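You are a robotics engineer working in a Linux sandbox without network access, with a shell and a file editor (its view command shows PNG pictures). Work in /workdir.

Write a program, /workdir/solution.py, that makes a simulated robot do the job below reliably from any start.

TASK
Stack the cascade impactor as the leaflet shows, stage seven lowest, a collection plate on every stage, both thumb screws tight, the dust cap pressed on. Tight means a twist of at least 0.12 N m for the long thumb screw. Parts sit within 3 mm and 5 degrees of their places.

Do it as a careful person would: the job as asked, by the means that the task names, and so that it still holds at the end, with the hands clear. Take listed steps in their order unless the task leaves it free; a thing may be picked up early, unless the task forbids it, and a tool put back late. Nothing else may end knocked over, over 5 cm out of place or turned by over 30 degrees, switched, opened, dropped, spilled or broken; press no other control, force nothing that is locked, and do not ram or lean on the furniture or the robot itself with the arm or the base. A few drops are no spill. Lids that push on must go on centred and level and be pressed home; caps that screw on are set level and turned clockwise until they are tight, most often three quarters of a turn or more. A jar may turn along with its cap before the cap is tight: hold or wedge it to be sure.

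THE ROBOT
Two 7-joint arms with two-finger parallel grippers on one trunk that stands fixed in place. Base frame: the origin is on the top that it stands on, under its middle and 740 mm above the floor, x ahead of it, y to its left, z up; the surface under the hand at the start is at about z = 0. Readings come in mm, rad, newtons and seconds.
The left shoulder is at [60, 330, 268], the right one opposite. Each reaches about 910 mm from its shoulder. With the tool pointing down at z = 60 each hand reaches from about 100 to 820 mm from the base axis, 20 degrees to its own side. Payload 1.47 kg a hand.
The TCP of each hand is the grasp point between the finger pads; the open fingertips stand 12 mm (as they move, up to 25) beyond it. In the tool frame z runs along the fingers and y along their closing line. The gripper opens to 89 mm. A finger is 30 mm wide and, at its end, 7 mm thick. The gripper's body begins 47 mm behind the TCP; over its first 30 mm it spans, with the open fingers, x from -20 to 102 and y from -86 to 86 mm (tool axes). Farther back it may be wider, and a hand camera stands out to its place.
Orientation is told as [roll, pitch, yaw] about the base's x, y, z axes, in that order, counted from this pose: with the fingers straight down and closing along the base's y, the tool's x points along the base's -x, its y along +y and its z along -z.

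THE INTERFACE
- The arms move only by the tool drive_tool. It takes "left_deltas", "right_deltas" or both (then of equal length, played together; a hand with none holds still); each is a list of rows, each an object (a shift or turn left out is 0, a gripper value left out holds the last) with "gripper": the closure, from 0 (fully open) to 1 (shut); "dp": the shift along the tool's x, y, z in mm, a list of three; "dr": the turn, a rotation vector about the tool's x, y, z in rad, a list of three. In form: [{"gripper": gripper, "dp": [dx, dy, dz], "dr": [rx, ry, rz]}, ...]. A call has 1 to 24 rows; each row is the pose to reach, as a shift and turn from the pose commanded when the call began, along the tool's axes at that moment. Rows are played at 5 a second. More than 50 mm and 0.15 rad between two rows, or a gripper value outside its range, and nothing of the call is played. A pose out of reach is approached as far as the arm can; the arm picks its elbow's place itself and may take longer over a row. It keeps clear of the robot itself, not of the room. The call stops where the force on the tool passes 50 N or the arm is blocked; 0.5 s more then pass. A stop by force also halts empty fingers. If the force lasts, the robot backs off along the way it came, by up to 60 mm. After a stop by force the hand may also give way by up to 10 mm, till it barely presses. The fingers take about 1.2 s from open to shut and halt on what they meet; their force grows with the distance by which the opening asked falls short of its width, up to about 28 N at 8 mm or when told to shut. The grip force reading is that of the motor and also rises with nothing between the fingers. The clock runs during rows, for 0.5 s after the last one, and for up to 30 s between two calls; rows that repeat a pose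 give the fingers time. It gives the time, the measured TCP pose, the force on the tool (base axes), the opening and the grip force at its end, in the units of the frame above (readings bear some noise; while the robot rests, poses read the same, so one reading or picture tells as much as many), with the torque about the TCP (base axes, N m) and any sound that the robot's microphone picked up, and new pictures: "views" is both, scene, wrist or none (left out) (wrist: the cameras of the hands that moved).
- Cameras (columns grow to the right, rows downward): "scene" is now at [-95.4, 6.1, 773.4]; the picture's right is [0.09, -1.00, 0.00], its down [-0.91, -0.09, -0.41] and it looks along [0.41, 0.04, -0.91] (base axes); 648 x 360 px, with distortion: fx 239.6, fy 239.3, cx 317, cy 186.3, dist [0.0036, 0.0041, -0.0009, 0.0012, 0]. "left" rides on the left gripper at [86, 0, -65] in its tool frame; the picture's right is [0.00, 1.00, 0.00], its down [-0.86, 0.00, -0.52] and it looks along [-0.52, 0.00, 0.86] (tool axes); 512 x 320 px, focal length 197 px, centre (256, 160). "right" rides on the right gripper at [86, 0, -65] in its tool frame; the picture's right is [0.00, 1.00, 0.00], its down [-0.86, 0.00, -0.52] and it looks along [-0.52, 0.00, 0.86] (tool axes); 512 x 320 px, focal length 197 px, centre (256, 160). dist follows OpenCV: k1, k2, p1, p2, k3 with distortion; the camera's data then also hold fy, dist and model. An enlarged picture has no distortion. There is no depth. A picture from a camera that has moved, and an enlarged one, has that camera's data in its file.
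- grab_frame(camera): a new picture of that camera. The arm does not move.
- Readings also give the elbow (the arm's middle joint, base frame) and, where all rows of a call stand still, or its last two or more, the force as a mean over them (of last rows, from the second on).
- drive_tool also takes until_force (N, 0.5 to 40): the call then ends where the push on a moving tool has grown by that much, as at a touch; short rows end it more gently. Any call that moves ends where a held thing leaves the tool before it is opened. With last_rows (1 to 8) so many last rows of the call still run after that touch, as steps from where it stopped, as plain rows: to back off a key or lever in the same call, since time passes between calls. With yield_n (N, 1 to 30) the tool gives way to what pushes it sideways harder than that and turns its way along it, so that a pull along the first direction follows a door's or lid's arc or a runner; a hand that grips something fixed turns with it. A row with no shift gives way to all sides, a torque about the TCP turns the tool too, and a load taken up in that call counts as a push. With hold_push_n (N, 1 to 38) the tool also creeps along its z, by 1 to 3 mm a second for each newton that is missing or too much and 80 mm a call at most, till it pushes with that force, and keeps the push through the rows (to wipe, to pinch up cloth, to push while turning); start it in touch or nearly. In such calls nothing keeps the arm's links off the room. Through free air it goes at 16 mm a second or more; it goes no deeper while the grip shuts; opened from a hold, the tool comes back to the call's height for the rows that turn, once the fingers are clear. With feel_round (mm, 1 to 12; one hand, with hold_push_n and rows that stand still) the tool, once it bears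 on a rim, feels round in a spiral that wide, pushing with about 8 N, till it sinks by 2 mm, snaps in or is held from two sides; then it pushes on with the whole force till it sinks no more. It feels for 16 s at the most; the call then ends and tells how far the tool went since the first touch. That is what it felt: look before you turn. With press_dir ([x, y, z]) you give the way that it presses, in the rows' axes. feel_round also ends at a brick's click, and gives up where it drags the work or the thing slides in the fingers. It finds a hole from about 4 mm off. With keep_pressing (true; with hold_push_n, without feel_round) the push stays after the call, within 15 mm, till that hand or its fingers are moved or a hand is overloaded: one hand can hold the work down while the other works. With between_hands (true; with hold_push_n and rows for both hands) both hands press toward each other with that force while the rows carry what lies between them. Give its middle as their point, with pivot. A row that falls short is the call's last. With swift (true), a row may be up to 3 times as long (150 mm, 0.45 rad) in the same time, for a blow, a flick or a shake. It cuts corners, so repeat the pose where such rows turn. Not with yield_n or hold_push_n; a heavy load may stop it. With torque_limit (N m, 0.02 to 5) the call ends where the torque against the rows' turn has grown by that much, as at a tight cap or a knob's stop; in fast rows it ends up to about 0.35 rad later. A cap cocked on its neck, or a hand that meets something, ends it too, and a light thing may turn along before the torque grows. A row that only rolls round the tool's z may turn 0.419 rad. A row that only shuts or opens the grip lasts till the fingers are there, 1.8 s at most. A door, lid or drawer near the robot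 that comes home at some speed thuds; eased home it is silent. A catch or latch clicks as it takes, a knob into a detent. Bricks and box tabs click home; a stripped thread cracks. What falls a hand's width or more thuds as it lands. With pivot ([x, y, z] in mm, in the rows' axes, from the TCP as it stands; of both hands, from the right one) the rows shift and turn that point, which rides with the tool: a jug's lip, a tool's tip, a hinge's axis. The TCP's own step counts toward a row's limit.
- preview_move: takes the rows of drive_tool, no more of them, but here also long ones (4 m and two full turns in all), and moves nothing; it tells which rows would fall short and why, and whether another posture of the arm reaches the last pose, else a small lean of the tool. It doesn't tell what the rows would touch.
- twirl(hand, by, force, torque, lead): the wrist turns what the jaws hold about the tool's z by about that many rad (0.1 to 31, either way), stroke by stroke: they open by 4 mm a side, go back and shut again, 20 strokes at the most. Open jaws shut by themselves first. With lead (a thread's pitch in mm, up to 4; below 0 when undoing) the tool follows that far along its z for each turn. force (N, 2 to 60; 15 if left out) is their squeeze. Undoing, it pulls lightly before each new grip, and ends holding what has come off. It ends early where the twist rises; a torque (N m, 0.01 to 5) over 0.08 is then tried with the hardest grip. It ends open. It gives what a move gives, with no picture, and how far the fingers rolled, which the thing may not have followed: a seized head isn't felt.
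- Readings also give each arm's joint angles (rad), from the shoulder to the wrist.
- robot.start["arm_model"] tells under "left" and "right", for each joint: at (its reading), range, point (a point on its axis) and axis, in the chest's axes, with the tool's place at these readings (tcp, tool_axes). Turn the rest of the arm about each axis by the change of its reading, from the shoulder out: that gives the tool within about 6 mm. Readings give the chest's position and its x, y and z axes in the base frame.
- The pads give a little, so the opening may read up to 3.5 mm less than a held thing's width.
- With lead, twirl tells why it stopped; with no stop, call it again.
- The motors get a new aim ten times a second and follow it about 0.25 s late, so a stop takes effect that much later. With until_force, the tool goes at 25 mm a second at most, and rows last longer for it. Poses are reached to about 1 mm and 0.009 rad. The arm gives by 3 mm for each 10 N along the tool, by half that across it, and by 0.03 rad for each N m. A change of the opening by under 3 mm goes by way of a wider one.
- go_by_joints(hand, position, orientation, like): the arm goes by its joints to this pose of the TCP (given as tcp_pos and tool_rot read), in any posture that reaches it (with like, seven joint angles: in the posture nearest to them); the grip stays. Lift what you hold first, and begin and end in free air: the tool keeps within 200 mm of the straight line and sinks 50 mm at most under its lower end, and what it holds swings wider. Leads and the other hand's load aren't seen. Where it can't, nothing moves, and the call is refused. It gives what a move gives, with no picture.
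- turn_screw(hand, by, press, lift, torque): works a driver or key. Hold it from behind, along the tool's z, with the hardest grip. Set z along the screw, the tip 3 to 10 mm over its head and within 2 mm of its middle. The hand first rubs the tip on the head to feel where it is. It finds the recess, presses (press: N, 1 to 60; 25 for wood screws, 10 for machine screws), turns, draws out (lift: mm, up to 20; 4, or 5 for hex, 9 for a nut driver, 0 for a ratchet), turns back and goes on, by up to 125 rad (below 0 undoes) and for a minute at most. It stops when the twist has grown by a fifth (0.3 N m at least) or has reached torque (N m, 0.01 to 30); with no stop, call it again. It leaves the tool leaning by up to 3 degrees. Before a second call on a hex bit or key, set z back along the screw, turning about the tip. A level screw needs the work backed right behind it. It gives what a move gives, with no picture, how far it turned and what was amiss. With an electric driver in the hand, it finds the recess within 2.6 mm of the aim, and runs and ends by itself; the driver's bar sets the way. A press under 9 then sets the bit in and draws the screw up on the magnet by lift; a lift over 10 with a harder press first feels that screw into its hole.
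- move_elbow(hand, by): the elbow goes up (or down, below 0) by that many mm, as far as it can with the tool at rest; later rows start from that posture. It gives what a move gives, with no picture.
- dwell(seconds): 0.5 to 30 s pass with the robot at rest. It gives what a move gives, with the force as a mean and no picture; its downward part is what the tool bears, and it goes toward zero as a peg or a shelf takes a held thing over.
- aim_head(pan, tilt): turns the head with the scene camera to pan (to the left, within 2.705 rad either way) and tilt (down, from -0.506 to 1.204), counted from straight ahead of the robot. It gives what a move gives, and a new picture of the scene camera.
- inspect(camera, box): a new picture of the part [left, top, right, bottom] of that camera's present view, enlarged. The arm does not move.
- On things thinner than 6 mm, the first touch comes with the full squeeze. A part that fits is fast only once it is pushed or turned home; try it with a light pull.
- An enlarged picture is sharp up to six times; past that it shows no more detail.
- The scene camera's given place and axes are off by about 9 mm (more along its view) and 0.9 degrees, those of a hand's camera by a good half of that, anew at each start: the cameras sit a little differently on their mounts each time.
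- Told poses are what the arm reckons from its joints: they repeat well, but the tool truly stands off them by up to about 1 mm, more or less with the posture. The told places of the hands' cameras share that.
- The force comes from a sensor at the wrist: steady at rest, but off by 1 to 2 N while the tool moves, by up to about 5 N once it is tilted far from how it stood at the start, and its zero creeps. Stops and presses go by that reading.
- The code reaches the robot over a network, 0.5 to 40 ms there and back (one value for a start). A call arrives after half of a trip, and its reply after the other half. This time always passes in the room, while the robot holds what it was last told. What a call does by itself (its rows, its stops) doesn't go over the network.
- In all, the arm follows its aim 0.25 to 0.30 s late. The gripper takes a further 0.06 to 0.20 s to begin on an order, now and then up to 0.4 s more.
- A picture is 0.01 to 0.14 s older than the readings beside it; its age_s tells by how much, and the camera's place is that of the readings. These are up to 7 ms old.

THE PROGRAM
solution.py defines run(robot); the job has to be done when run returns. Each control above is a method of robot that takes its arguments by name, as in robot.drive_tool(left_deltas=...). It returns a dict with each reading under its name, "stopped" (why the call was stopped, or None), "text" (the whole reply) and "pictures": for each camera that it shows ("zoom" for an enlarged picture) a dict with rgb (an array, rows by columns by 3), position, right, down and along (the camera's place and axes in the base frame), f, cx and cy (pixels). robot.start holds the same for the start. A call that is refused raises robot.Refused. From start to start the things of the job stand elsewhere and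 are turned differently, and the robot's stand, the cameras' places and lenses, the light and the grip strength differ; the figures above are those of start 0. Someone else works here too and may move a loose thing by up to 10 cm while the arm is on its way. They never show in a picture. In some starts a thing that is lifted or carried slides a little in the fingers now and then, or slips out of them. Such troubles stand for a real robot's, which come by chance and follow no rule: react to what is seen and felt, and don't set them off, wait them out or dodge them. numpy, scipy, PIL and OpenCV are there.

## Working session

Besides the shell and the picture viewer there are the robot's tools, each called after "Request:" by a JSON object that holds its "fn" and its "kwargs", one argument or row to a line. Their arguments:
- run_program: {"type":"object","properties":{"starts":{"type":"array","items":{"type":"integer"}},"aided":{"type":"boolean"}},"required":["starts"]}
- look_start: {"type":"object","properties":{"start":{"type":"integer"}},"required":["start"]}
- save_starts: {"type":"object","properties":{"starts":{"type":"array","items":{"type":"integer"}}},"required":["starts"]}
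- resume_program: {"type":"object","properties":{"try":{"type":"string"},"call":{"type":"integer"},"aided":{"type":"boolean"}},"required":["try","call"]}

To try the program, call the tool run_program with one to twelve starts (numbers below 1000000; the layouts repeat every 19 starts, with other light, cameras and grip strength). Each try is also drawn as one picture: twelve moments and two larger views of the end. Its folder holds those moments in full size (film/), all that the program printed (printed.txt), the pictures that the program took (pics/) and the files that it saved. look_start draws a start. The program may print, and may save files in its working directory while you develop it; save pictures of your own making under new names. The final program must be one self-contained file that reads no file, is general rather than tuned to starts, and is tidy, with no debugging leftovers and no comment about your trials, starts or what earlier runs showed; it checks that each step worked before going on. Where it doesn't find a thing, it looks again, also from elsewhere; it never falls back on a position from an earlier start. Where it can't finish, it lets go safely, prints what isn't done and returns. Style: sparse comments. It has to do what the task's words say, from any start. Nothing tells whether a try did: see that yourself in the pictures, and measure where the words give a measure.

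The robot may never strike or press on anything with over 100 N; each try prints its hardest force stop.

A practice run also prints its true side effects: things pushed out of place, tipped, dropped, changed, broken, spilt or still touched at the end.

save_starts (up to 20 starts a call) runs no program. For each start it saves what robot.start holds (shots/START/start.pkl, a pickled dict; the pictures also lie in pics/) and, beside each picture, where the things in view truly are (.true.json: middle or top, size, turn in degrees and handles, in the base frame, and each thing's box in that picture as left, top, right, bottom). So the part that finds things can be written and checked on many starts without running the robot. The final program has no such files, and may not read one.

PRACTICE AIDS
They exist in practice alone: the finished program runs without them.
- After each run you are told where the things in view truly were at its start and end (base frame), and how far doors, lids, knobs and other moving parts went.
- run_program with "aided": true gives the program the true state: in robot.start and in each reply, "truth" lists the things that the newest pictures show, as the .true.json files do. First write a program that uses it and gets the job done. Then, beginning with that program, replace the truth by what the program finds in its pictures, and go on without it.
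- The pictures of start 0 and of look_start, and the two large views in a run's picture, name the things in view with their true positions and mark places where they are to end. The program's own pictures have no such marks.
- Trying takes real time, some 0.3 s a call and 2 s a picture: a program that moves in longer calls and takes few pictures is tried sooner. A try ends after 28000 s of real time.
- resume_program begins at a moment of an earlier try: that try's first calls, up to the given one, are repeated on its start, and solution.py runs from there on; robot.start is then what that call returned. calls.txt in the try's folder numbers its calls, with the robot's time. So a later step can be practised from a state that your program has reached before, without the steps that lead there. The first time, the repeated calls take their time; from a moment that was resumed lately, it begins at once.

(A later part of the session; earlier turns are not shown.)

```bash
cd /workdir && cat src/d_arm.py src/e_bench.py
```

```text
# ---------------------------------------------------------------- driving an arm

class Arm:
    def __init__(self, robot, hand, readings):
        self.robot, self.hand, self.readings = robot, hand, readings
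        self.aim = self.pose
        self.opening = FULL_OPENING
        self.mount = np.zeros(6)
        self.calibrated = False
        self.camera_offsets = []
        self.lens = View.of(readings['pictures'][hand])
        self.load = None

    @property
    def pose(self):
        axes = Rotation.from_euler('xyz', self.read('tool_rot')).as_matrix() @ DOWN
        return self.read('tcp_pos'), axes

    @property
    def joints(self):
        return self.read('joint angles')

    def read(self, name):
        return np.array(self.readings[f'{self.hand}_{name}'], float)

    def call(self, control, **arguments):
        try:
            reply = getattr(self.robot, control)(**arguments)
        except self.robot.Refused as refusal:
            raise Blocked(f'{control} refused: {refusal}')
        self.readings.update(reply)
        if self.load and control != 'dwell' and 'left the tool' in str(reply.get('stopped')):
            self.aim = self.pose
            raise Dropped(f'the {self.load.thing.name} has slipped out')
        return reply

    def spheres(self):
        if self.load is None:
            return hand_spheres(self.opening)
        return np.vstack([hand_spheres(self.load.thing.kind.width), self.load.spheres()])

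    def jump(self, q):
        """A straight joint move, cut into pieces over which the tool's way is nearly straight."""
        start = self.joints
        way = tool_pose(self.hand, np.linspace(start, q, 9))[0]
        if norm(way - np.linspace(way[0], way[-1], 9)).max() > 130 or abs(q[6] - start[6]) > 4.5:
            self.jump((start + q) / 2)
            return self.jump(q)
        tcp, axes = tool_pose(self.hand, q)
        reply = self.call('go_by_joints', hand=self.hand, position=tcp.tolist(), like=q.tolist(),
                          orientation=Rotation.from_matrix(axes @ DOWN).as_euler('xyz').tolist())
        self.aim = tcp, axes
        if reply['stopped'] or norm(self.pose[0] - tcp) > 8:
            self.aim = self.pose
            raise Trouble(f"the {self.hand} arm was stopped: {reply['stopped']}")

    def rows(self, tcp, axes, step):
        origin, frame = self.aim
        shift, twist = (tcp - origin) @ frame, rotvec(frame.T @ axes)
        count = int(max(norm(shift) / step, norm(twist) / 0.14)) + 1
        return [{'dp': (shift * k / count).tolist(), 'dr': (twist * k / count).tolist()} for k in range(1, count + 1)]

    def reaches(self, tcp, axes):
        text = self.call('preview_move', **{f'{self.hand}_deltas': self.rows(tcp, axes, 40)[-24:]})['text']
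        return 'fall short' not in text

    def drive(self, rows, **options):
        origin, frame = self.aim
        reply = self.call('drive_tool', **{f'{self.hand}_deltas': rows}, **options)
        shift, twist = frame @ rows[-1].get('dp', np.zeros(3)), np.array(rows[-1].get('dr', np.zeros(3)))
        self.aim = origin + shift, frame @ spin(twist)
        if {'hold_push_n', 'yield_n'} & set(options) or 'out of reach' in reply['text']:
            self.aim = self.pose
        elif reply['stopped']:
            share = (self.pose[0] - origin) @ shift / max(shift @ shift, 1e-6)
            self.aim = origin + shift * share, frame @ spin(twist * share)
        return reply

    def move(self, tcp, axes=None, step=30, **options):
        """A straight move of the tool; tells whether it got there."""
        axes = self.aim[1] if axes is None else axes
        while True:
            rows = self.rows(tcp, axes, step)
            reply = self.drive(rows[:24], **options)
            if reply['stopped'] or 'out of reach' in reply['text']:
                return False
            if len(rows) <= 24:
                return True

    def shift(self, by, **options):
        return self.move(self.aim[0] + by, **options)

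    def grip(self, opening):
        if opening != self.opening:
            self.opening = opening
            self.drive([{'gripper': float(np.clip(1 - opening / FULL_OPENING, 0, 1))}] * 2)
        return float(self.read('grip_width'))

    def holds(self):
        return self.read('grip_width') > self.load.thing.kind.width / 2

    def roll(self, angle, opening, **options):
        """Sets the fingers and turns about the tool's axis; tells whether the turn was completed."""
        rows = [{'dr': [0, 0, turned]} for turned in np.linspace(0, angle, int(abs(angle) / 0.41) + 2)[1:]]
        if opening != self.opening:
            self.opening = opening
            rows.insert(0, {'gripper': 1 - opening / FULL_OPENING})
        tcp = self.aim[0]
        if self.drive(rows, **options)['stopped']:
            self.aim = tcp, self.pose[1]
            return False
        return True

    def twirl(self, angle, torque):
        """Turns a knob on; tells whether the twist rose to the torque."""
        reply = self.call('twirl', hand=self.hand, by=angle, lead=THREAD_PITCH, torque=torque)
        self.aim, self.opening = self.pose, float(self.read('grip_width'))
        return 'torque asked' in str(reply['stopped'])

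    def settle(self, point, goal, tolerance=0.3, level=False):
        """Corrects the aim until a point of the tool frame stands over the goal, or at it."""
        for attempt in range(10):
            tcp, axes = self.pose
            error = (goal - tcp - axes @ point) * [1, 1, level]
            if norm(error) < tolerance + 0.03 * attempt or norm(error) > 5:
                break
            self.shift(0.7 * error)

    def height_over(self, goal):
        tcp, axes = self.pose
        return (tcp + axes @ self.load.at - goal)[2]

    def mounted(self, view, mount=None):
        mount = self.mount if mount is None else mount
        return View(view.position + view.axes @ mount[:3], view.axes @ spin(mount[3:]), view.f, view.centre, view.rgb)

    def camera(self, tcp, axes):
        """The view that the hand's camera would have from a pose."""
        lens = self.lens
        return self.mounted(View(tcp + axes @ CAMERA_PLACE, axes @ CAMERA_AXES, lens.f, lens.centre, lens.rgb))

    def picture(self, box=None):
        if box is None:
            told = View.of(self.call('grab_frame', camera=self.hand)['pictures'][self.hand])
        else:
            told = View.of(self.call('inspect', camera=self.hand, box=box)['pictures']['zoom'])
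        axes = told.axes @ CAMERA_AXES.T
        self.camera_offsets.append(told.position - axes @ CAMERA_PLACE - self.pose[0])
        told.position = told.position - np.median(self.camera_offsets, 0)
        view = self.mounted(told)
        view.told, view.tool = told, (told.position - axes @ CAMERA_PLACE, axes)
        return view

    def close_up(self, points, margin=10.0):
        camera = self.camera(*self.pose)
        uv = camera.pixels(np.reshape(points, (-1, 1, 3)) + margin * grid([-1, 1], [-1, 1], [0])).reshape(-1, 2)
        size = camera.size * np.clip((np.ptp(uv, axis=0) / camera.size).max(), 1 / 6, 1)
        corner = np.clip((uv.min(0) + uv.max(0) - size) / 2, 0, camera.size - size)
        view = self.picture(np.r_[corner, corner + size].round().astype(int).tolist())
        view.close = True
        return view


class Load:
    """A part in the fingers, by its foot and axes in the tool frame."""

    def __init__(self, thing, tool, at, axes):
        self.thing, self.at, self.axes = thing, (at - tool[0]) @ tool[1], tool[1].T @ axes

    def spheres(self):
        body = self.thing.kind.spheres()
        return np.c_[self.at + body[:, :3] @ self.axes.T, body[:, 3]]

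    def tool_pose(self, at, yaw):
        """Where the tool has to be for the part to stand level at a place."""
        axes = turn(2, yaw) @ self.axes.T
        return at - axes @ self.at, axes


# ---------------------------------------------------------------- the bench: what stands where, and ways through it

PARKED = np.array([0, -0.45, 0, 1.3, 0, 2.29, 0])
HEAD_TILT = 1.2
HOVER = 115.0
PARTS = (['base', 'filter', 'cone', 'yoke', 'cap', 'screw', 'screw'] + ['plate'] * len(STAGE_ORDER)
         + [f'{colour} stage' for colour in STAGE_ORDER])


def hand_fits(tool, tcp, axes, heights, blocks, margin=1.0):
    hand = tcp + tool[:, :3] @ axes.T + heights[:, None, None] * UP
    return (block_distance(hand, blocks) - tool[:, 3]).min() > margin


def crowding(gap):
    return np.where(gap > 1, 10 / (np.clip(gap, 1, 30) + 2), np.inf)


class Way:
    """How an arm works at a tool pose: its postures from there up, and where the other arm parks."""

    def __init__(self, arm, cost, tcp, axes, tool, postures):
        self.arm, self.cost, self.tcp, self.axes, self.tool, self.postures = arm, cost, tcp, axes, tool, postures
        self.park = None


class Bench:
    def __init__(self, robot):
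        self.readings = dict(robot.start)
        self.arms = [Arm(robot, hand, self.readings) for hand in SIDE]
        self.call = self.arms[0].call
        self.things, self.fixtures, self.screw_stand, self.stack = [], [], [], []
        self.cells = self.unseen = None
        self.failed_ways = []
        self.on_table = [np.zeros(3)]

    def other(self, arm):
        return self.arms[arm is self.arms[0]]

    def named(self, name):
        return [thing for thing in self.things if thing.name == name]

    def blocks(self, without=None):
        loose = [b for thing in self.things + self.stack if thing is not without for b in thing.blocks()]
        return MAST_FOOT + ARM_FEET + self.fixtures + self.screw_stand + loose

    def body(self, arm, q=None):
        centres, radii = arm_spheres(arm.hand, arm.joints if q is None else q, arm.spheres())
        return np.c_[centres[0], radii]

    def space(self, arm):
        return Space(arm.hand, arm.spheres(), self.blocks(), np.vstack([self.body(self.other(arm)), MAST]))

    def go(self, arm, q):
        if np.abs(q - arm.joints).max() > 0.06 or norm(tool_pose(arm.hand, q)[0] - arm.pose[0]) > 4:
            for step in self.space(arm).route(arm.joints, q):
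                arm.jump(step)

    def parks(self, arm):
        """Folded postures that are clear of the room, the nearest first."""
        q = PARKED + np.arange(-2.8, 2.81, 0.2)[:, None] * np.eye(7)[0]
        q = q[Space(arm.hand, arm.spheres(), self.blocks(), MAST).clearance(q) > 25]
        return q[np.argsort(np.abs(q[:, 0] - arm.joints[0]))]

    def make_room(self, way):
        """Chooses the other arm's posture for a way."""
        centres, radii = arm_spheres(way.arm.hand, way.postures, way.tool)
        centres, radii = centres.reshape(-1, 3), np.tile(radii, len(centres))
        other = self.other(way.arm)
        parks = self.parks(other)
        bodies, sizes = arm_spheres(other.hand, parks, other.spheres())
        room = np.minimum(sphere_gap(bodies[:, COLUMN:], sizes[COLUMN:], centres, radii), 140)
        way.park = parks[np.argmax(room > 0.9 * room.max() - 3)]
        way.cost += crowding(leeway(room.max())) - crowding(np.inf)

    def plan(self, arms, poses, tool, lift=HOVER, without=None, raised=0.0):
        """The best way to one of the poses (tcp, axes, cost), straight down from above, or None."""
        blocks, ways = self.blocks(without), []
        heights = np.linspace(raised, lift, 4)
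        for arm in arms:
            fixed = np.vstack([self.body(self.other(arm))[:COLUMN], MAST])
            space = Space(arm.hand, tool, blocks, fixed)
            for tcp, axes, cost in poses:
                if not hand_fits(tool, tcp, axes, np.linspace(raised, lift, 6), blocks):
                    continue
                q = postures(arm.hand, tcp + lift * UP, axes)
                q = q[np.argsort(awkwardness(q))[::2]]
                track = q[:, None]
                for height in heights[-2::-1] if lift else []:
                    if len(track):
                        q, reached = follow(arm.hand, track[:, 0], tcp + height * UP, axes)
                        track = np.concatenate([q[:, None], track], 1)[reached]
                if len(track):
                    gaps = space.clearance(track.reshape(-1, 7)).reshape(len(track), -1).min(1)
                    costs = cost + (awkwardness(track[:, 0]) + awkwardness(track[:, -1])) / 2
                    for failed in self.failed_ways:
                        if failed.arm is arm and apart(failed.tcp, tcp) < 30:
                            costs += 2 * np.exp(-norm(track[:, -1] - failed.postures[-1]) ** 2) + 0.2
                    costs += crowding(gaps)
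                    ways += [Way(arm, costs[k], tcp, axes, tool, track[k]) for k in np.argsort(costs)[:7:3]
                             if costs[k] < np.inf]
        best = None
        for way in sorted(ways, key=lambda w: w.cost)[:40]:
            if best and way.cost > best.cost - 0.05:
                break
            self.make_room(way)
            if way.cost < (best.cost if best else np.inf):
                best = way
        return best

    def approach(self, way):
        """Brings the arm to the top of a way; tells whether that could be done."""
        arm, other = way.arm, self.other(way.arm)
        for by_way_of_park in (False, True):
            try:
                if by_way_of_park:
                    self.withdraw(arm)
                self.go(other, way.park)
                self.go(arm, way.postures[-1])
                return True
            except Blocked as why:
                DEBUG('BLOCKED', why, arm.hand, way.tcp, way.postures[-1], way.cost, 'from', arm.joints, 'other', other.joints)
                if 'refused' in str(why) and np.abs(other.joints - way.park).max() < 0.1:
                    break
        self.failed_ways.append(way)
        return False

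    def withdraw(self, arm):
        """Parks an arm where it is out of the other's way."""
        parks = self.parks(arm)
        parks = parks[np.argsort(np.sin(parks[:, 0]) > 0.5, kind='stable')]
        for park in parks[self.space(arm).clearance(parks) > 10][:7:2]:
            with suppress(Blocked):
                return self.go(arm, park)
        raise Blocked(f'the {arm.hand} arm cannot withdraw')

    # looking

    def in_sight(self, view, points, spheres):
        rays, centres = points - view.position, spheres[:, :3] - view.position
        along = np.maximum(unit(rays) @ centres.T, 0)
        outside = norm(centres) > spheres[:, 3] + 20
        hidden = ((norm(centres) ** 2 - along ** 2 < spheres[:, 3] ** 2) & (along < norm(rays)[:, None]) & outside)
        heights = np.maximum(np.array([0, 30, 55, 100, 160, 230])[:, None], points[:, 2])
        steps = points + rays * ((heights - points[:, 2]) / np.minimum(rays[:, 2], -1))[..., None]
        walls = self.fixtures + MAST_FOOT
        return view.frames(points) & ~hidden.any(1) & (block_distance(steps, walls).min(0) > -5)

    def covered(self, view, cells, spheres, zoom=1):
        """The places at which a view would show a part whole and large enough."""
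        good = legible(view, cells, zoom)
        for corner in 24 * grid([-1, 1], [-1, 1], [0.3]):
            good[good] = self.in_sight(view, cells[good] + corner, spheres)
        return good

    def robot_spheres(self):
        stack = [np.r_[thing.at + 9 * UP, 30] for thing in self.stack if thing.kind in (STAGE, CONE, YOKE)]
        return np.vstack([self.body(arm) for arm in self.arms] + [MAST] + stack)

    def scan(self, view, rough):
        """Brings the map up to date with what a view shows."""
        spheres = self.robot_spheres()
        self.unseen[self.covered(view, self.cells, spheres)] *= 0.03
        self.things = [thing for thing in self.things if rough or thing.kind in (BASE, SCREW)
                       or not self.covered(view, thing.at[None], spheres)[0] or not bare(view, thing.at, 30)]
        for found in detect(view, lambda points: self.in_sight(view, points, spheres), 25 if rough else 5)[::-1]:
            found.rough = rough
            self.note(found)

    def note(self, found):
        if self.stack and (found.kind is BASE or apart(found.at, self.stack[0].at) < 45):
            return
        rivals = [thing for thing in self.things if overlap(thing, found)
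                  or found.resembles(thing) and apart(thing.at, found.at) < 36]
        if not all(found.outranks(thing) for thing in rivals):
            return
        if found.kind in (PLATE, FILTER):
            found.filter_votes += 0.9 * sum(thing.filter_votes for thing in rivals)
            found.kind = FILTER if found.filter_votes > 0 and not self.stack else PLATE
        found.relayed = any(thing.relayed for thing in rivals)
        self.things = [thing for thing in self.things if thing not in rivals] + [found]
        if found.kind not in (PLATE, FILTER):
            for stale in self.named(found.name)[::-1][self.lacking(found.name):]:
                self.things.remove(stale)
        screws = [thing.at * [1, 1, 0] for thing in self.named('screw')]
        if len(screws) == 2 and abs(apart(*screws) - 70) < 15:
            self.screw_stand = [block(np.mean(screws, 0), STAND_FLOOR, 3, (60, 35), bearing(screws[1] - screws[0]))]
            self.screw_stand += [block(at, STAND_HEIGHT, 12) for at in screws]

    def lacking(self, name):
        """How many parts of this name should still be on the table."""
        used = self.stack + [arm.load.thing for arm in self.arms if arm.load]
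        return PARTS.count(name) - sum(thing.name == name for thing in used)

    def mosaic(self, whole, zoom, take):
        """One large view, pieced together from enlarged pictures."""
        view = View(whole.position, whole.axes, whole.f * zoom, (whole.centre + 0.5) * zoom - 0.5,
                    cv2.resize(whole.rgb, None, fx=zoom, fy=zoom, interpolation=cv2.INTER_CUBIC))
        size = whole.size / zoom * 1.06
        for corner in grid(*np.linspace(0, whole.size - size, zoom).T):
            tile = take(np.r_[corner, corner + size].astype(int).tolist())
            scale = view.f / tile.f
            warp = np.c_[np.eye(2) * scale, view.centre - (tile.centre - 3) * scale]
            sharp = cv2.warpAffine(tile.rgb[3:-3, 3:-3], warp, tuple(view.size.tolist()), borderValue=[np.nan] * 3)
            inside = ~np.isnan(sharp)
            view.rgb[inside] = sharp[inside] * view.rgb[inside].mean() / sharp[inside].mean()
        return view

    def survey(self):
        for arm in self.arms:
            azimuth = bearing(arm.pose[0] - shoulder(arm.hand)) * joint_signs(arm.hand)[0]
            arm.jump(np.array([azimuth, -0.6, 0, 1.9, 0, 1.84, arm.joints[6]]))
            arm.jump(PARKED + azimuth * np.eye(7)[0])
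        for pan in (0.0, 0.5, -0.5):
            view = View.of(self.call('aim_head', pan=pan, tilt=HEAD_TILT)['pictures']['scene'])
            sharp = self.mosaic(view, 3, lambda box: View.of(
                self.call('inspect', camera='scene', box=box)['pictures']['zoom']))
            view.rgb = cv2.resize(sharp.rgb, tuple(view.size.tolist()), interpolation=cv2.INTER_AREA)
            leaflet = find_leaflet(view)
            if leaflet:
                break
        else:
            raise Trouble('the leaflet and the wall behind it are not in sight')
        wall, facing = find_wall(view, *leaflet)
        self.fixtures = leaflet_blocks(*leaflet) + [block(wall + 500 * heading(facing), 2000, 0, (500, 2000), facing)]
        cells = grid(np.arange(-330, 880, 30.0), np.arange(-930, 931, 30.0), [0.0])
        in_reach = np.min([apart(cells, shoulder(hand)) for hand in SIDE], 0) < 800
        on_table = ((wall - cells) @ heading(facing) < TABLE_DEPTH) & (block_distance(cells, self.blocks()) > 10)
        self.cells = cells[in_reach & on_table]
        self.unseen = np.ones(len(self.cells))
        self.scan(sharp, True)
        for _ in range(8):
            if all(len(self.named(name)) >= PARTS.count(name) for name in PARTS):
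                break
            self.look_elsewhere()
        self.on_table += [thing.at for thing in self.things] + [leaflet[0]]

    def look_elsewhere(self):
        """Looks with a hand's camera from where it shows the most of what is least known."""
        places = np.array([thing.at for thing in self.things] + [np.zeros(3)])
        weights = self.unseen * (np.exp(-apart(self.cells[:, None], places).min(1) / 90) + 0.01)
        likely = np.argsort(-weights)[:160]
        outlooks = []
        for arm in self.arms:
            fixed = np.vstack([self.body(a)[:COLUMN] for a in self.arms] + [MAST])
            tool = arm.spheres()
            for azimuth, radius, twist in grid(np.arange(-2.8, 2.9, 0.4), [240, 370, 500], [-1.5, 0, 1.5]):
                tcp = shoulder(arm.hand) * [1, 1, 0] + radius * heading(azimuth) + 330 * UP
                axes = down(azimuth + np.pi + twist)
                spheres = np.vstack([fixed, np.c_[tcp + tool[:, :3] @ axes.T, tool[:, 3]]])
                shown = likely[self.covered(arm.camera(tcp, axes), self.cells[likely], spheres, 2)]
                outlooks.append((weights[shown].sum(), arm, tcp, axes, shown))
        for _, arm, tcp, axes, shown in sorted(outlooks, key=lambda outlook: -outlook[0]):
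            way = self.plan([arm], [(tcp, axes, 0)], arm.spheres(), 0)
            if way and way.cost < 1.2 and self.approach(way):
                self.unseen[shown] *= 0.5
                return self.scan(self.mosaic(arm.picture(), 2, arm.picture), not arm.calibrated)
```

```bash
cd /workdir && cat src/f_handling.py
```

```text
# ---------------------------------------------------------------- taking parts up and setting them down

YAWS = np.arange(24) * np.pi / 12
LEANS = ([0.0], [-0.2, 0.25], [-0.4, 0.5, 0.75])
FINGER_GAP = 11.0


def grasp_pose(kind, at, axes):
    """The TCP for a grasp; leaning fingers take the part near their lower corner."""
    dip = axes[2, 0]
    contact = np.array([-np.clip(40 * dip, -8, 8), 0, fingertip(kind.width)])
    return at + (kind.bite + 5 * abs(dip)) * UP - axes @ contact


def grasp_poses(thing, leans):
    yaws = thing.yaw + np.array([0, np.pi]) if thing.kind is YOKE else YAWS
    turned = [(down(yaw, lean), abs(lean)) for yaw in yaws for lean in leans]
    return [(grasp_pose(thing.kind, thing.at, axes), axes, cost) for axes, cost in turned]


def fingers_for(kind):
    return hand_spheres(kind.width + FINGER_GAP, kind.width)


def ideal_load(kind):
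    return Load(Thing(kind, np.zeros(3)), (grasp_pose(kind, np.zeros(3), DOWN), DOWN), np.zeros(3), np.eye(3))


def yaw_of(axes):
    return bearing(axes[:, 1]) - np.pi / 2


class Handling(Bench):
    def calibrate(self, arm):
        """Finds how the camera sits on the hand by looking at one part from several sides."""
        marks = [thing for thing in self.things if thing.kind not in (BASE, YOKE)]
        for mark in sorted(marks, key=lambda t: abs(apart(t.at, shoulder(arm.hand)) - 380) - 300 * (t.kind is STAGE)):
            outward = bearing(mark.at - shoulder(arm.hand)) + np.pi
            tcp = mark.at + (mark.kind.height + 130) * UP
            ways = [self.plan([arm], [(tcp, down(outward + twist), 0)], arm.spheres(), 90) for twist in (-1.7, 0, 1.7)]
            if all(way and way.cost < 1 for way in ways):
                break
        else:
            raise Blocked(f'nothing to calibrate the {arm.hand} camera on')
        top = mark.kind.height * UP
        sightings = []
        for way in ways:
            for q in way.postures[[-1, 0]] if self.approach(way) else []:
                self.go(arm, q)
                view = arm.close_up(mark.at + mark.kind.outline[:, 0], 28 + mark.kind.border)
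                seen = examine(view, mark.kind, mark.at, 30, 30)
                if seen:
                    at = view.fit(seen.kind.outline, seen.at, np.eye(3), 2, 6)[0]
                    sightings.append((view.told, (at + top - view.position) @ view.axes))
                    mark.at[:2] = np.mean([told.position + told.axes @ point for told, point in sightings], 0)[:2]

        def misfit(x):
            rows = [x[:3] / [6, 6, 12], x[3:6] / 0.012, [(x[8] - mark.at[2] - top[2]) / 0.5]]
            for told, point in sightings:
                view = arm.mounted(told, x[:6])
                expected = (x[6:] - view.position) @ view.axes
                rows += [(expected[:2] / expected[2] * point[2] - point[:2]) / 0.12, [expected[2] - point[2]]]
            return np.concatenate(rows)

        fit = least_squares(misfit, np.r_[arm.mount, mark.at + top], loss='soft_l1', x_scale='jac')
        DEBUG('calib', arm.hand, mark.name, len(sightings), fit.x[:3], fit.x[3:6] * 1000, fit.x[6:], fit.fun[7:])
        if len(sightings) < 6 or np.abs(fit.fun[7:]).max() > 6:
            self.doubt(mark.at)
            self.failed_ways += ways
            raise Trouble(f'the {arm.hand} camera could not be calibrated')
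        arm.mount, arm.calibrated = fit.x[:6], True

    def prepare(self):
        if self.cells is None:
            self.survey()
        for arm in self.arms:
            with suppress(Blocked):
                if not arm.calibrated:
                    self.calibrate(arm)

    def reach(self, planner):
        """Brings an arm to the top of a way that the planner gives, and gives that arm."""
        for _ in range(5):
            way = planner()
            if way and not way.arm.calibrated:
                self.calibrate(way.arm)
            elif way and self.approach(way):
                return way.arm
        raise Blocked('no hand gets there')

    def doubt(self, at):
        self.unseen = np.maximum(self.unseen, 20 * np.exp(-(apart(self.cells, at) / 110) ** 2))

    def find(self, name):
        for _ in range(7):
            if self.named(name):
                return self.named(name)
            self.look_elsewhere()
        raise Trouble(f'the {name} is nowhere to be seen')

    def plan_grasp(self, thing, arms, leans):
        lift = 80 if thing.kind is SCREW else HOVER
        return self.plan(arms, grasp_poses(thing, leans), fingers_for(thing.kind), lift, thing)

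    def plan_release(self, arms, load, at, yaws, lift=HOVER):
        poses = [(*load.tool_pose(at, yaw), 0) for yaw in yaws]
        return self.plan(arms, poses, fingers_for(load.thing.kind), lift, raised=8)

    def choose(self, things, placers):
        """The part to take and the way to it: upright and by an arm that can also place it, where possible."""
        options = []
        for leans in LEANS:
            for thing in things:
                for arm in placers if thing.kind is SCREW else sorted(self.arms, key=lambda a: a not in placers):
                    way = self.plan_grasp(thing, [arm], leans)
                    if way:
                        options.append((way.cost + placers.get(arm, 0.7) + 0.7 * any(leans), thing, way))
                if options and min(option[0] for option in options) < 2:
                    break
            else:
                continue
            break
        if not options:
            raise Blocked(f'no hand gets at the {things[0].name}')
        return min(options, key=lambda option: option[0])[1:]

    def pick(self, name, placers):
        """Takes a part up, and gives the arm that holds it."""
        for _ in range(9):
            base = self.find('base')[0]
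            thing, way = self.choose(sorted(self.find(name), key=lambda t: (not t.relayed, apart(t.at, base.at))), placers)
            arm, kind, planned = way.arm, thing.kind, thing.at.copy()
            if not arm.calibrated:
                self.calibrate(arm)
                continue
            if not self.approach(way):
                continue
            arm.grip(max(kind.width + FINGER_GAP, 50))
            self.scan(arm.picture(), False)
            thing = min(self.named(name) or [thing], key=lambda t: apart(t.at, planned))
            if apart(thing.at, planned) > 25:
                continue
            slack = 22 if thing.rough else 8
            view = arm.close_up(thing.at + kind.outline[:, 0] @ turn(2, thing.yaw).T, slack + kind.border)
            seen = examine(view, kind, thing.at, slack, 4, thing.yaw)
            DEBUG('seen', name, arm.hand, planned, seen and (seen.name, seen.at, round(seen.score, 2)), 'cost %.2f' % way.cost, way.postures[0])
            if not seen or not seen.resembles(thing):
                self.things = [t for t in self.things if t is not thing]
                self.doubt(planned)
                continue
            top = seen.at + kind.height * UP
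            seen.at = view.on_plane(view.pixels(top), planned[2] + kind.height) - kind.height * UP
            self.note(seen)
            if thing in self.things:
                self.things[self.things.index(thing)] = seen
            if seen.name == name:
                if self.take(arm, seen, way.axes):
                    return arm
                self.failed_ways.append(way)
        raise Trouble(f'the {name} could not be taken up')

    def take(self, arm, thing, axes):
        """Grasps a part that stands below the hand and lifts it; tells whether that worked."""
        kind = thing.kind
        if kind is YOKE:
            axes = turn(2, wrap(thing.yaw - yaw_of(axes), np.pi)) @ axes
        tcp = grasp_pose(kind, thing.at, axes)
        above = np.r_[tcp[:2], arm.aim[0][2]]
        if not hand_fits(fingers_for(kind), tcp, axes, np.linspace(0, above[2] - tcp[2], 6), self.blocks(thing), -1):
            return False
        if not (arm.reaches(tcp, axes) and arm.move(above, axes)):
            return False
        arm.grip(kind.width + FINGER_GAP)
        there = arm.move(tcp + 45 * UP, step=20) and arm.move(tcp, step=5, until_force=5)
        if there:
            arm.settle(np.zeros(3), tcp, 0.8, level=True)
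        width = arm.grip(0) if there else 0
        DEBUG('grip', there, width, arm.read('finger_force'), arm.read('force'), arm.pose[0] - tcp)
        if not -4.5 < width - kind.width < 1.5:
            arm.grip(kind.width + FINGER_GAP)
            arm.move(above)
            return False
        self.things = [other for other in self.things if other is not thing]
        arm.load = Load(thing, arm.pose, thing.at, turn(2, yaw_of(axes)))
        arm.load.at[1], arm.load.axes = 0, axes.T @ turn(2, yaw_of(axes))
        arm.move(above, step=12)
        return True

    def check_load(self, arm):
        """Measures how the part sits in the fingers."""
        load, kind = arm.load, arm.load.thing.kind
        if not arm.holds():
            raise Dropped(f'the {load.thing.name} has slipped out')
        tcp, axes = arm.pose
        view = arm.close_up(tcp + (load.at + kind.outline[:, 0] @ load.axes.T) @ axes.T, kind.border + 3)
        tcp, axes = view.tool
        at, turned, score = view.fit(kind.outline, tcp + axes @ load.at, axes @ load.axes, (14, 1.5), 8)
        tipped = view.fit(kind.outline, at, turned, (3, 0.5), 4, (0, 0.3, 0))
        DEBUG('load', load.at, (at - tcp) @ axes, round(score, 2), (tipped[0] - tcp) @ axes, rotvec(turned.T @ tipped[1])[1].round(3), round(tipped[2], 2))
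        if kind is not SCREW and tipped[2] > 1.15 * score and norm(rotvec(turned.T @ tipped[1])) > 0.03:
            at, turned, score = tipped
        if score < 0.15:
            raise Trouble(f'the {load.thing.name} sits badly in the fingers')
        arm.load = Load(load.thing, view.tool, at, turned)
        if kind is SCREW:
            self.check_tip(arm, arm.close_up(at, 30), 22)

    def check_tip(self, arm, view, slack):
        """Measures how the held screw slants."""
        tcp, axes = view.tool
        at, turned = tcp + axes @ arm.load.at, axes @ arm.load.axes
        tip, _, score = view.fit(SCREW_TIP, at, turned, slack, pivot=np.zeros(3))
        DEBUG('tip', (tip - tcp) @ axes, score)
        if score < 0.2:
            raise Trouble('the screw sits badly in the fingers')
        knob = at + SCREW.height * turned[:, 2]
        up = unit(knob - tip)
        arm.load = Load(arm.load.thing, view.tool, knob - SCREW.height * up, spin(np.cross(turned[:, 2], up)) @ turned)

    def lower(self, arm, goal, yaw, entry, force=5.0):
        """Lowers the load until it touches, and tells how far above the goal that is."""
        tcp, axes = arm.load.tool_pose(goal, yaw)
        if not (arm.move(np.r_[tcp[:2], arm.aim[0][2]], axes) and arm.move(tcp + (entry + 22) * UP, step=15)):
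            raise Trouble(f'the way down with the {arm.load.thing.name} was cut short')
        if arm.move(tcp + entry * UP, step=4, until_force=force):
            arm.settle(arm.load.at, goal)
            arm.shift(-(entry + 4) * UP, step=0.8, until_force=force)
        return arm.height_over(goal)

    def let_go(self, arm, rise=HOVER):
        thing, arm.load = arm.load.thing, None
        arm.grip(thing.kind.width + FINGER_GAP)
        arm.shift(rise * UP, step=15)
        return thing

    def free_spots(self, thing, arms):
        hull = cv2.convexHull(np.array(self.on_table)[:, :2].astype(np.float32))
        cells = grid(np.arange(100, 650, 12.0), np.arange(-650, 651, 12.0), [0.0])
        cells = cells[[cv2.pointPolygonTest(hull, tuple(cell[:2]), False) > 0 for cell in cells]]
        room = block_distance(cells - 20 * UP, self.blocks()) - thing.kind.length / 2
        strain = sum(np.maximum(np.abs(apart(cells, shoulder(arm.hand)) - 400) - 120, 0) for arm in arms)
        spots = []
        for k in np.argsort(strain / 4 - np.minimum(room, 45) + apart(cells, arms[0].pose[0]) / 50):
            if room[k] > 8 and all(apart(cells[k], spot) > 40 for spot in spots):
                spots.append(cells[k])
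        return spots[:10]

    def set_aside(self, arm, takers):
        """Sets the load down on a free spot from which one of these arms can take it upright."""
        thing = arm.load.thing
        for spot in [thing.at] * 2 if thing.kind is SCREW else self.free_spots(thing, [arm, takers[0]]):
            way = self.plan_release([arm], arm.load, spot, YAWS)
            yaw = way and yaw_of(way.axes)
            if not way or not self.plan_grasp(Thing(thing.kind, spot, yaw), takers, LEANS[0]):
                continue
            if not self.approach(way):
                continue
            self.scan(arm.picture(), False)
            if not spot[2] and block_distance(spot - 20 * UP, self.blocks()) < thing.kind.length / 2 + 4:
                continue
            self.check_load(arm)
            gap = self.lower(arm, spot, yaw, STAND_HEIGHT if thing.kind is SCREW else 4)
            DEBUG('aside', spot, gap)
            if gap > 4:
                arm.shift(HOVER * UP)
                continue
            self.let_go(arm)
            thing.at, thing.yaw, thing.relayed = spot.copy(), yaw, True
            self.things.append(thing)
            return
        raise Blocked(f'no free spot for the {thing.name}')
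```

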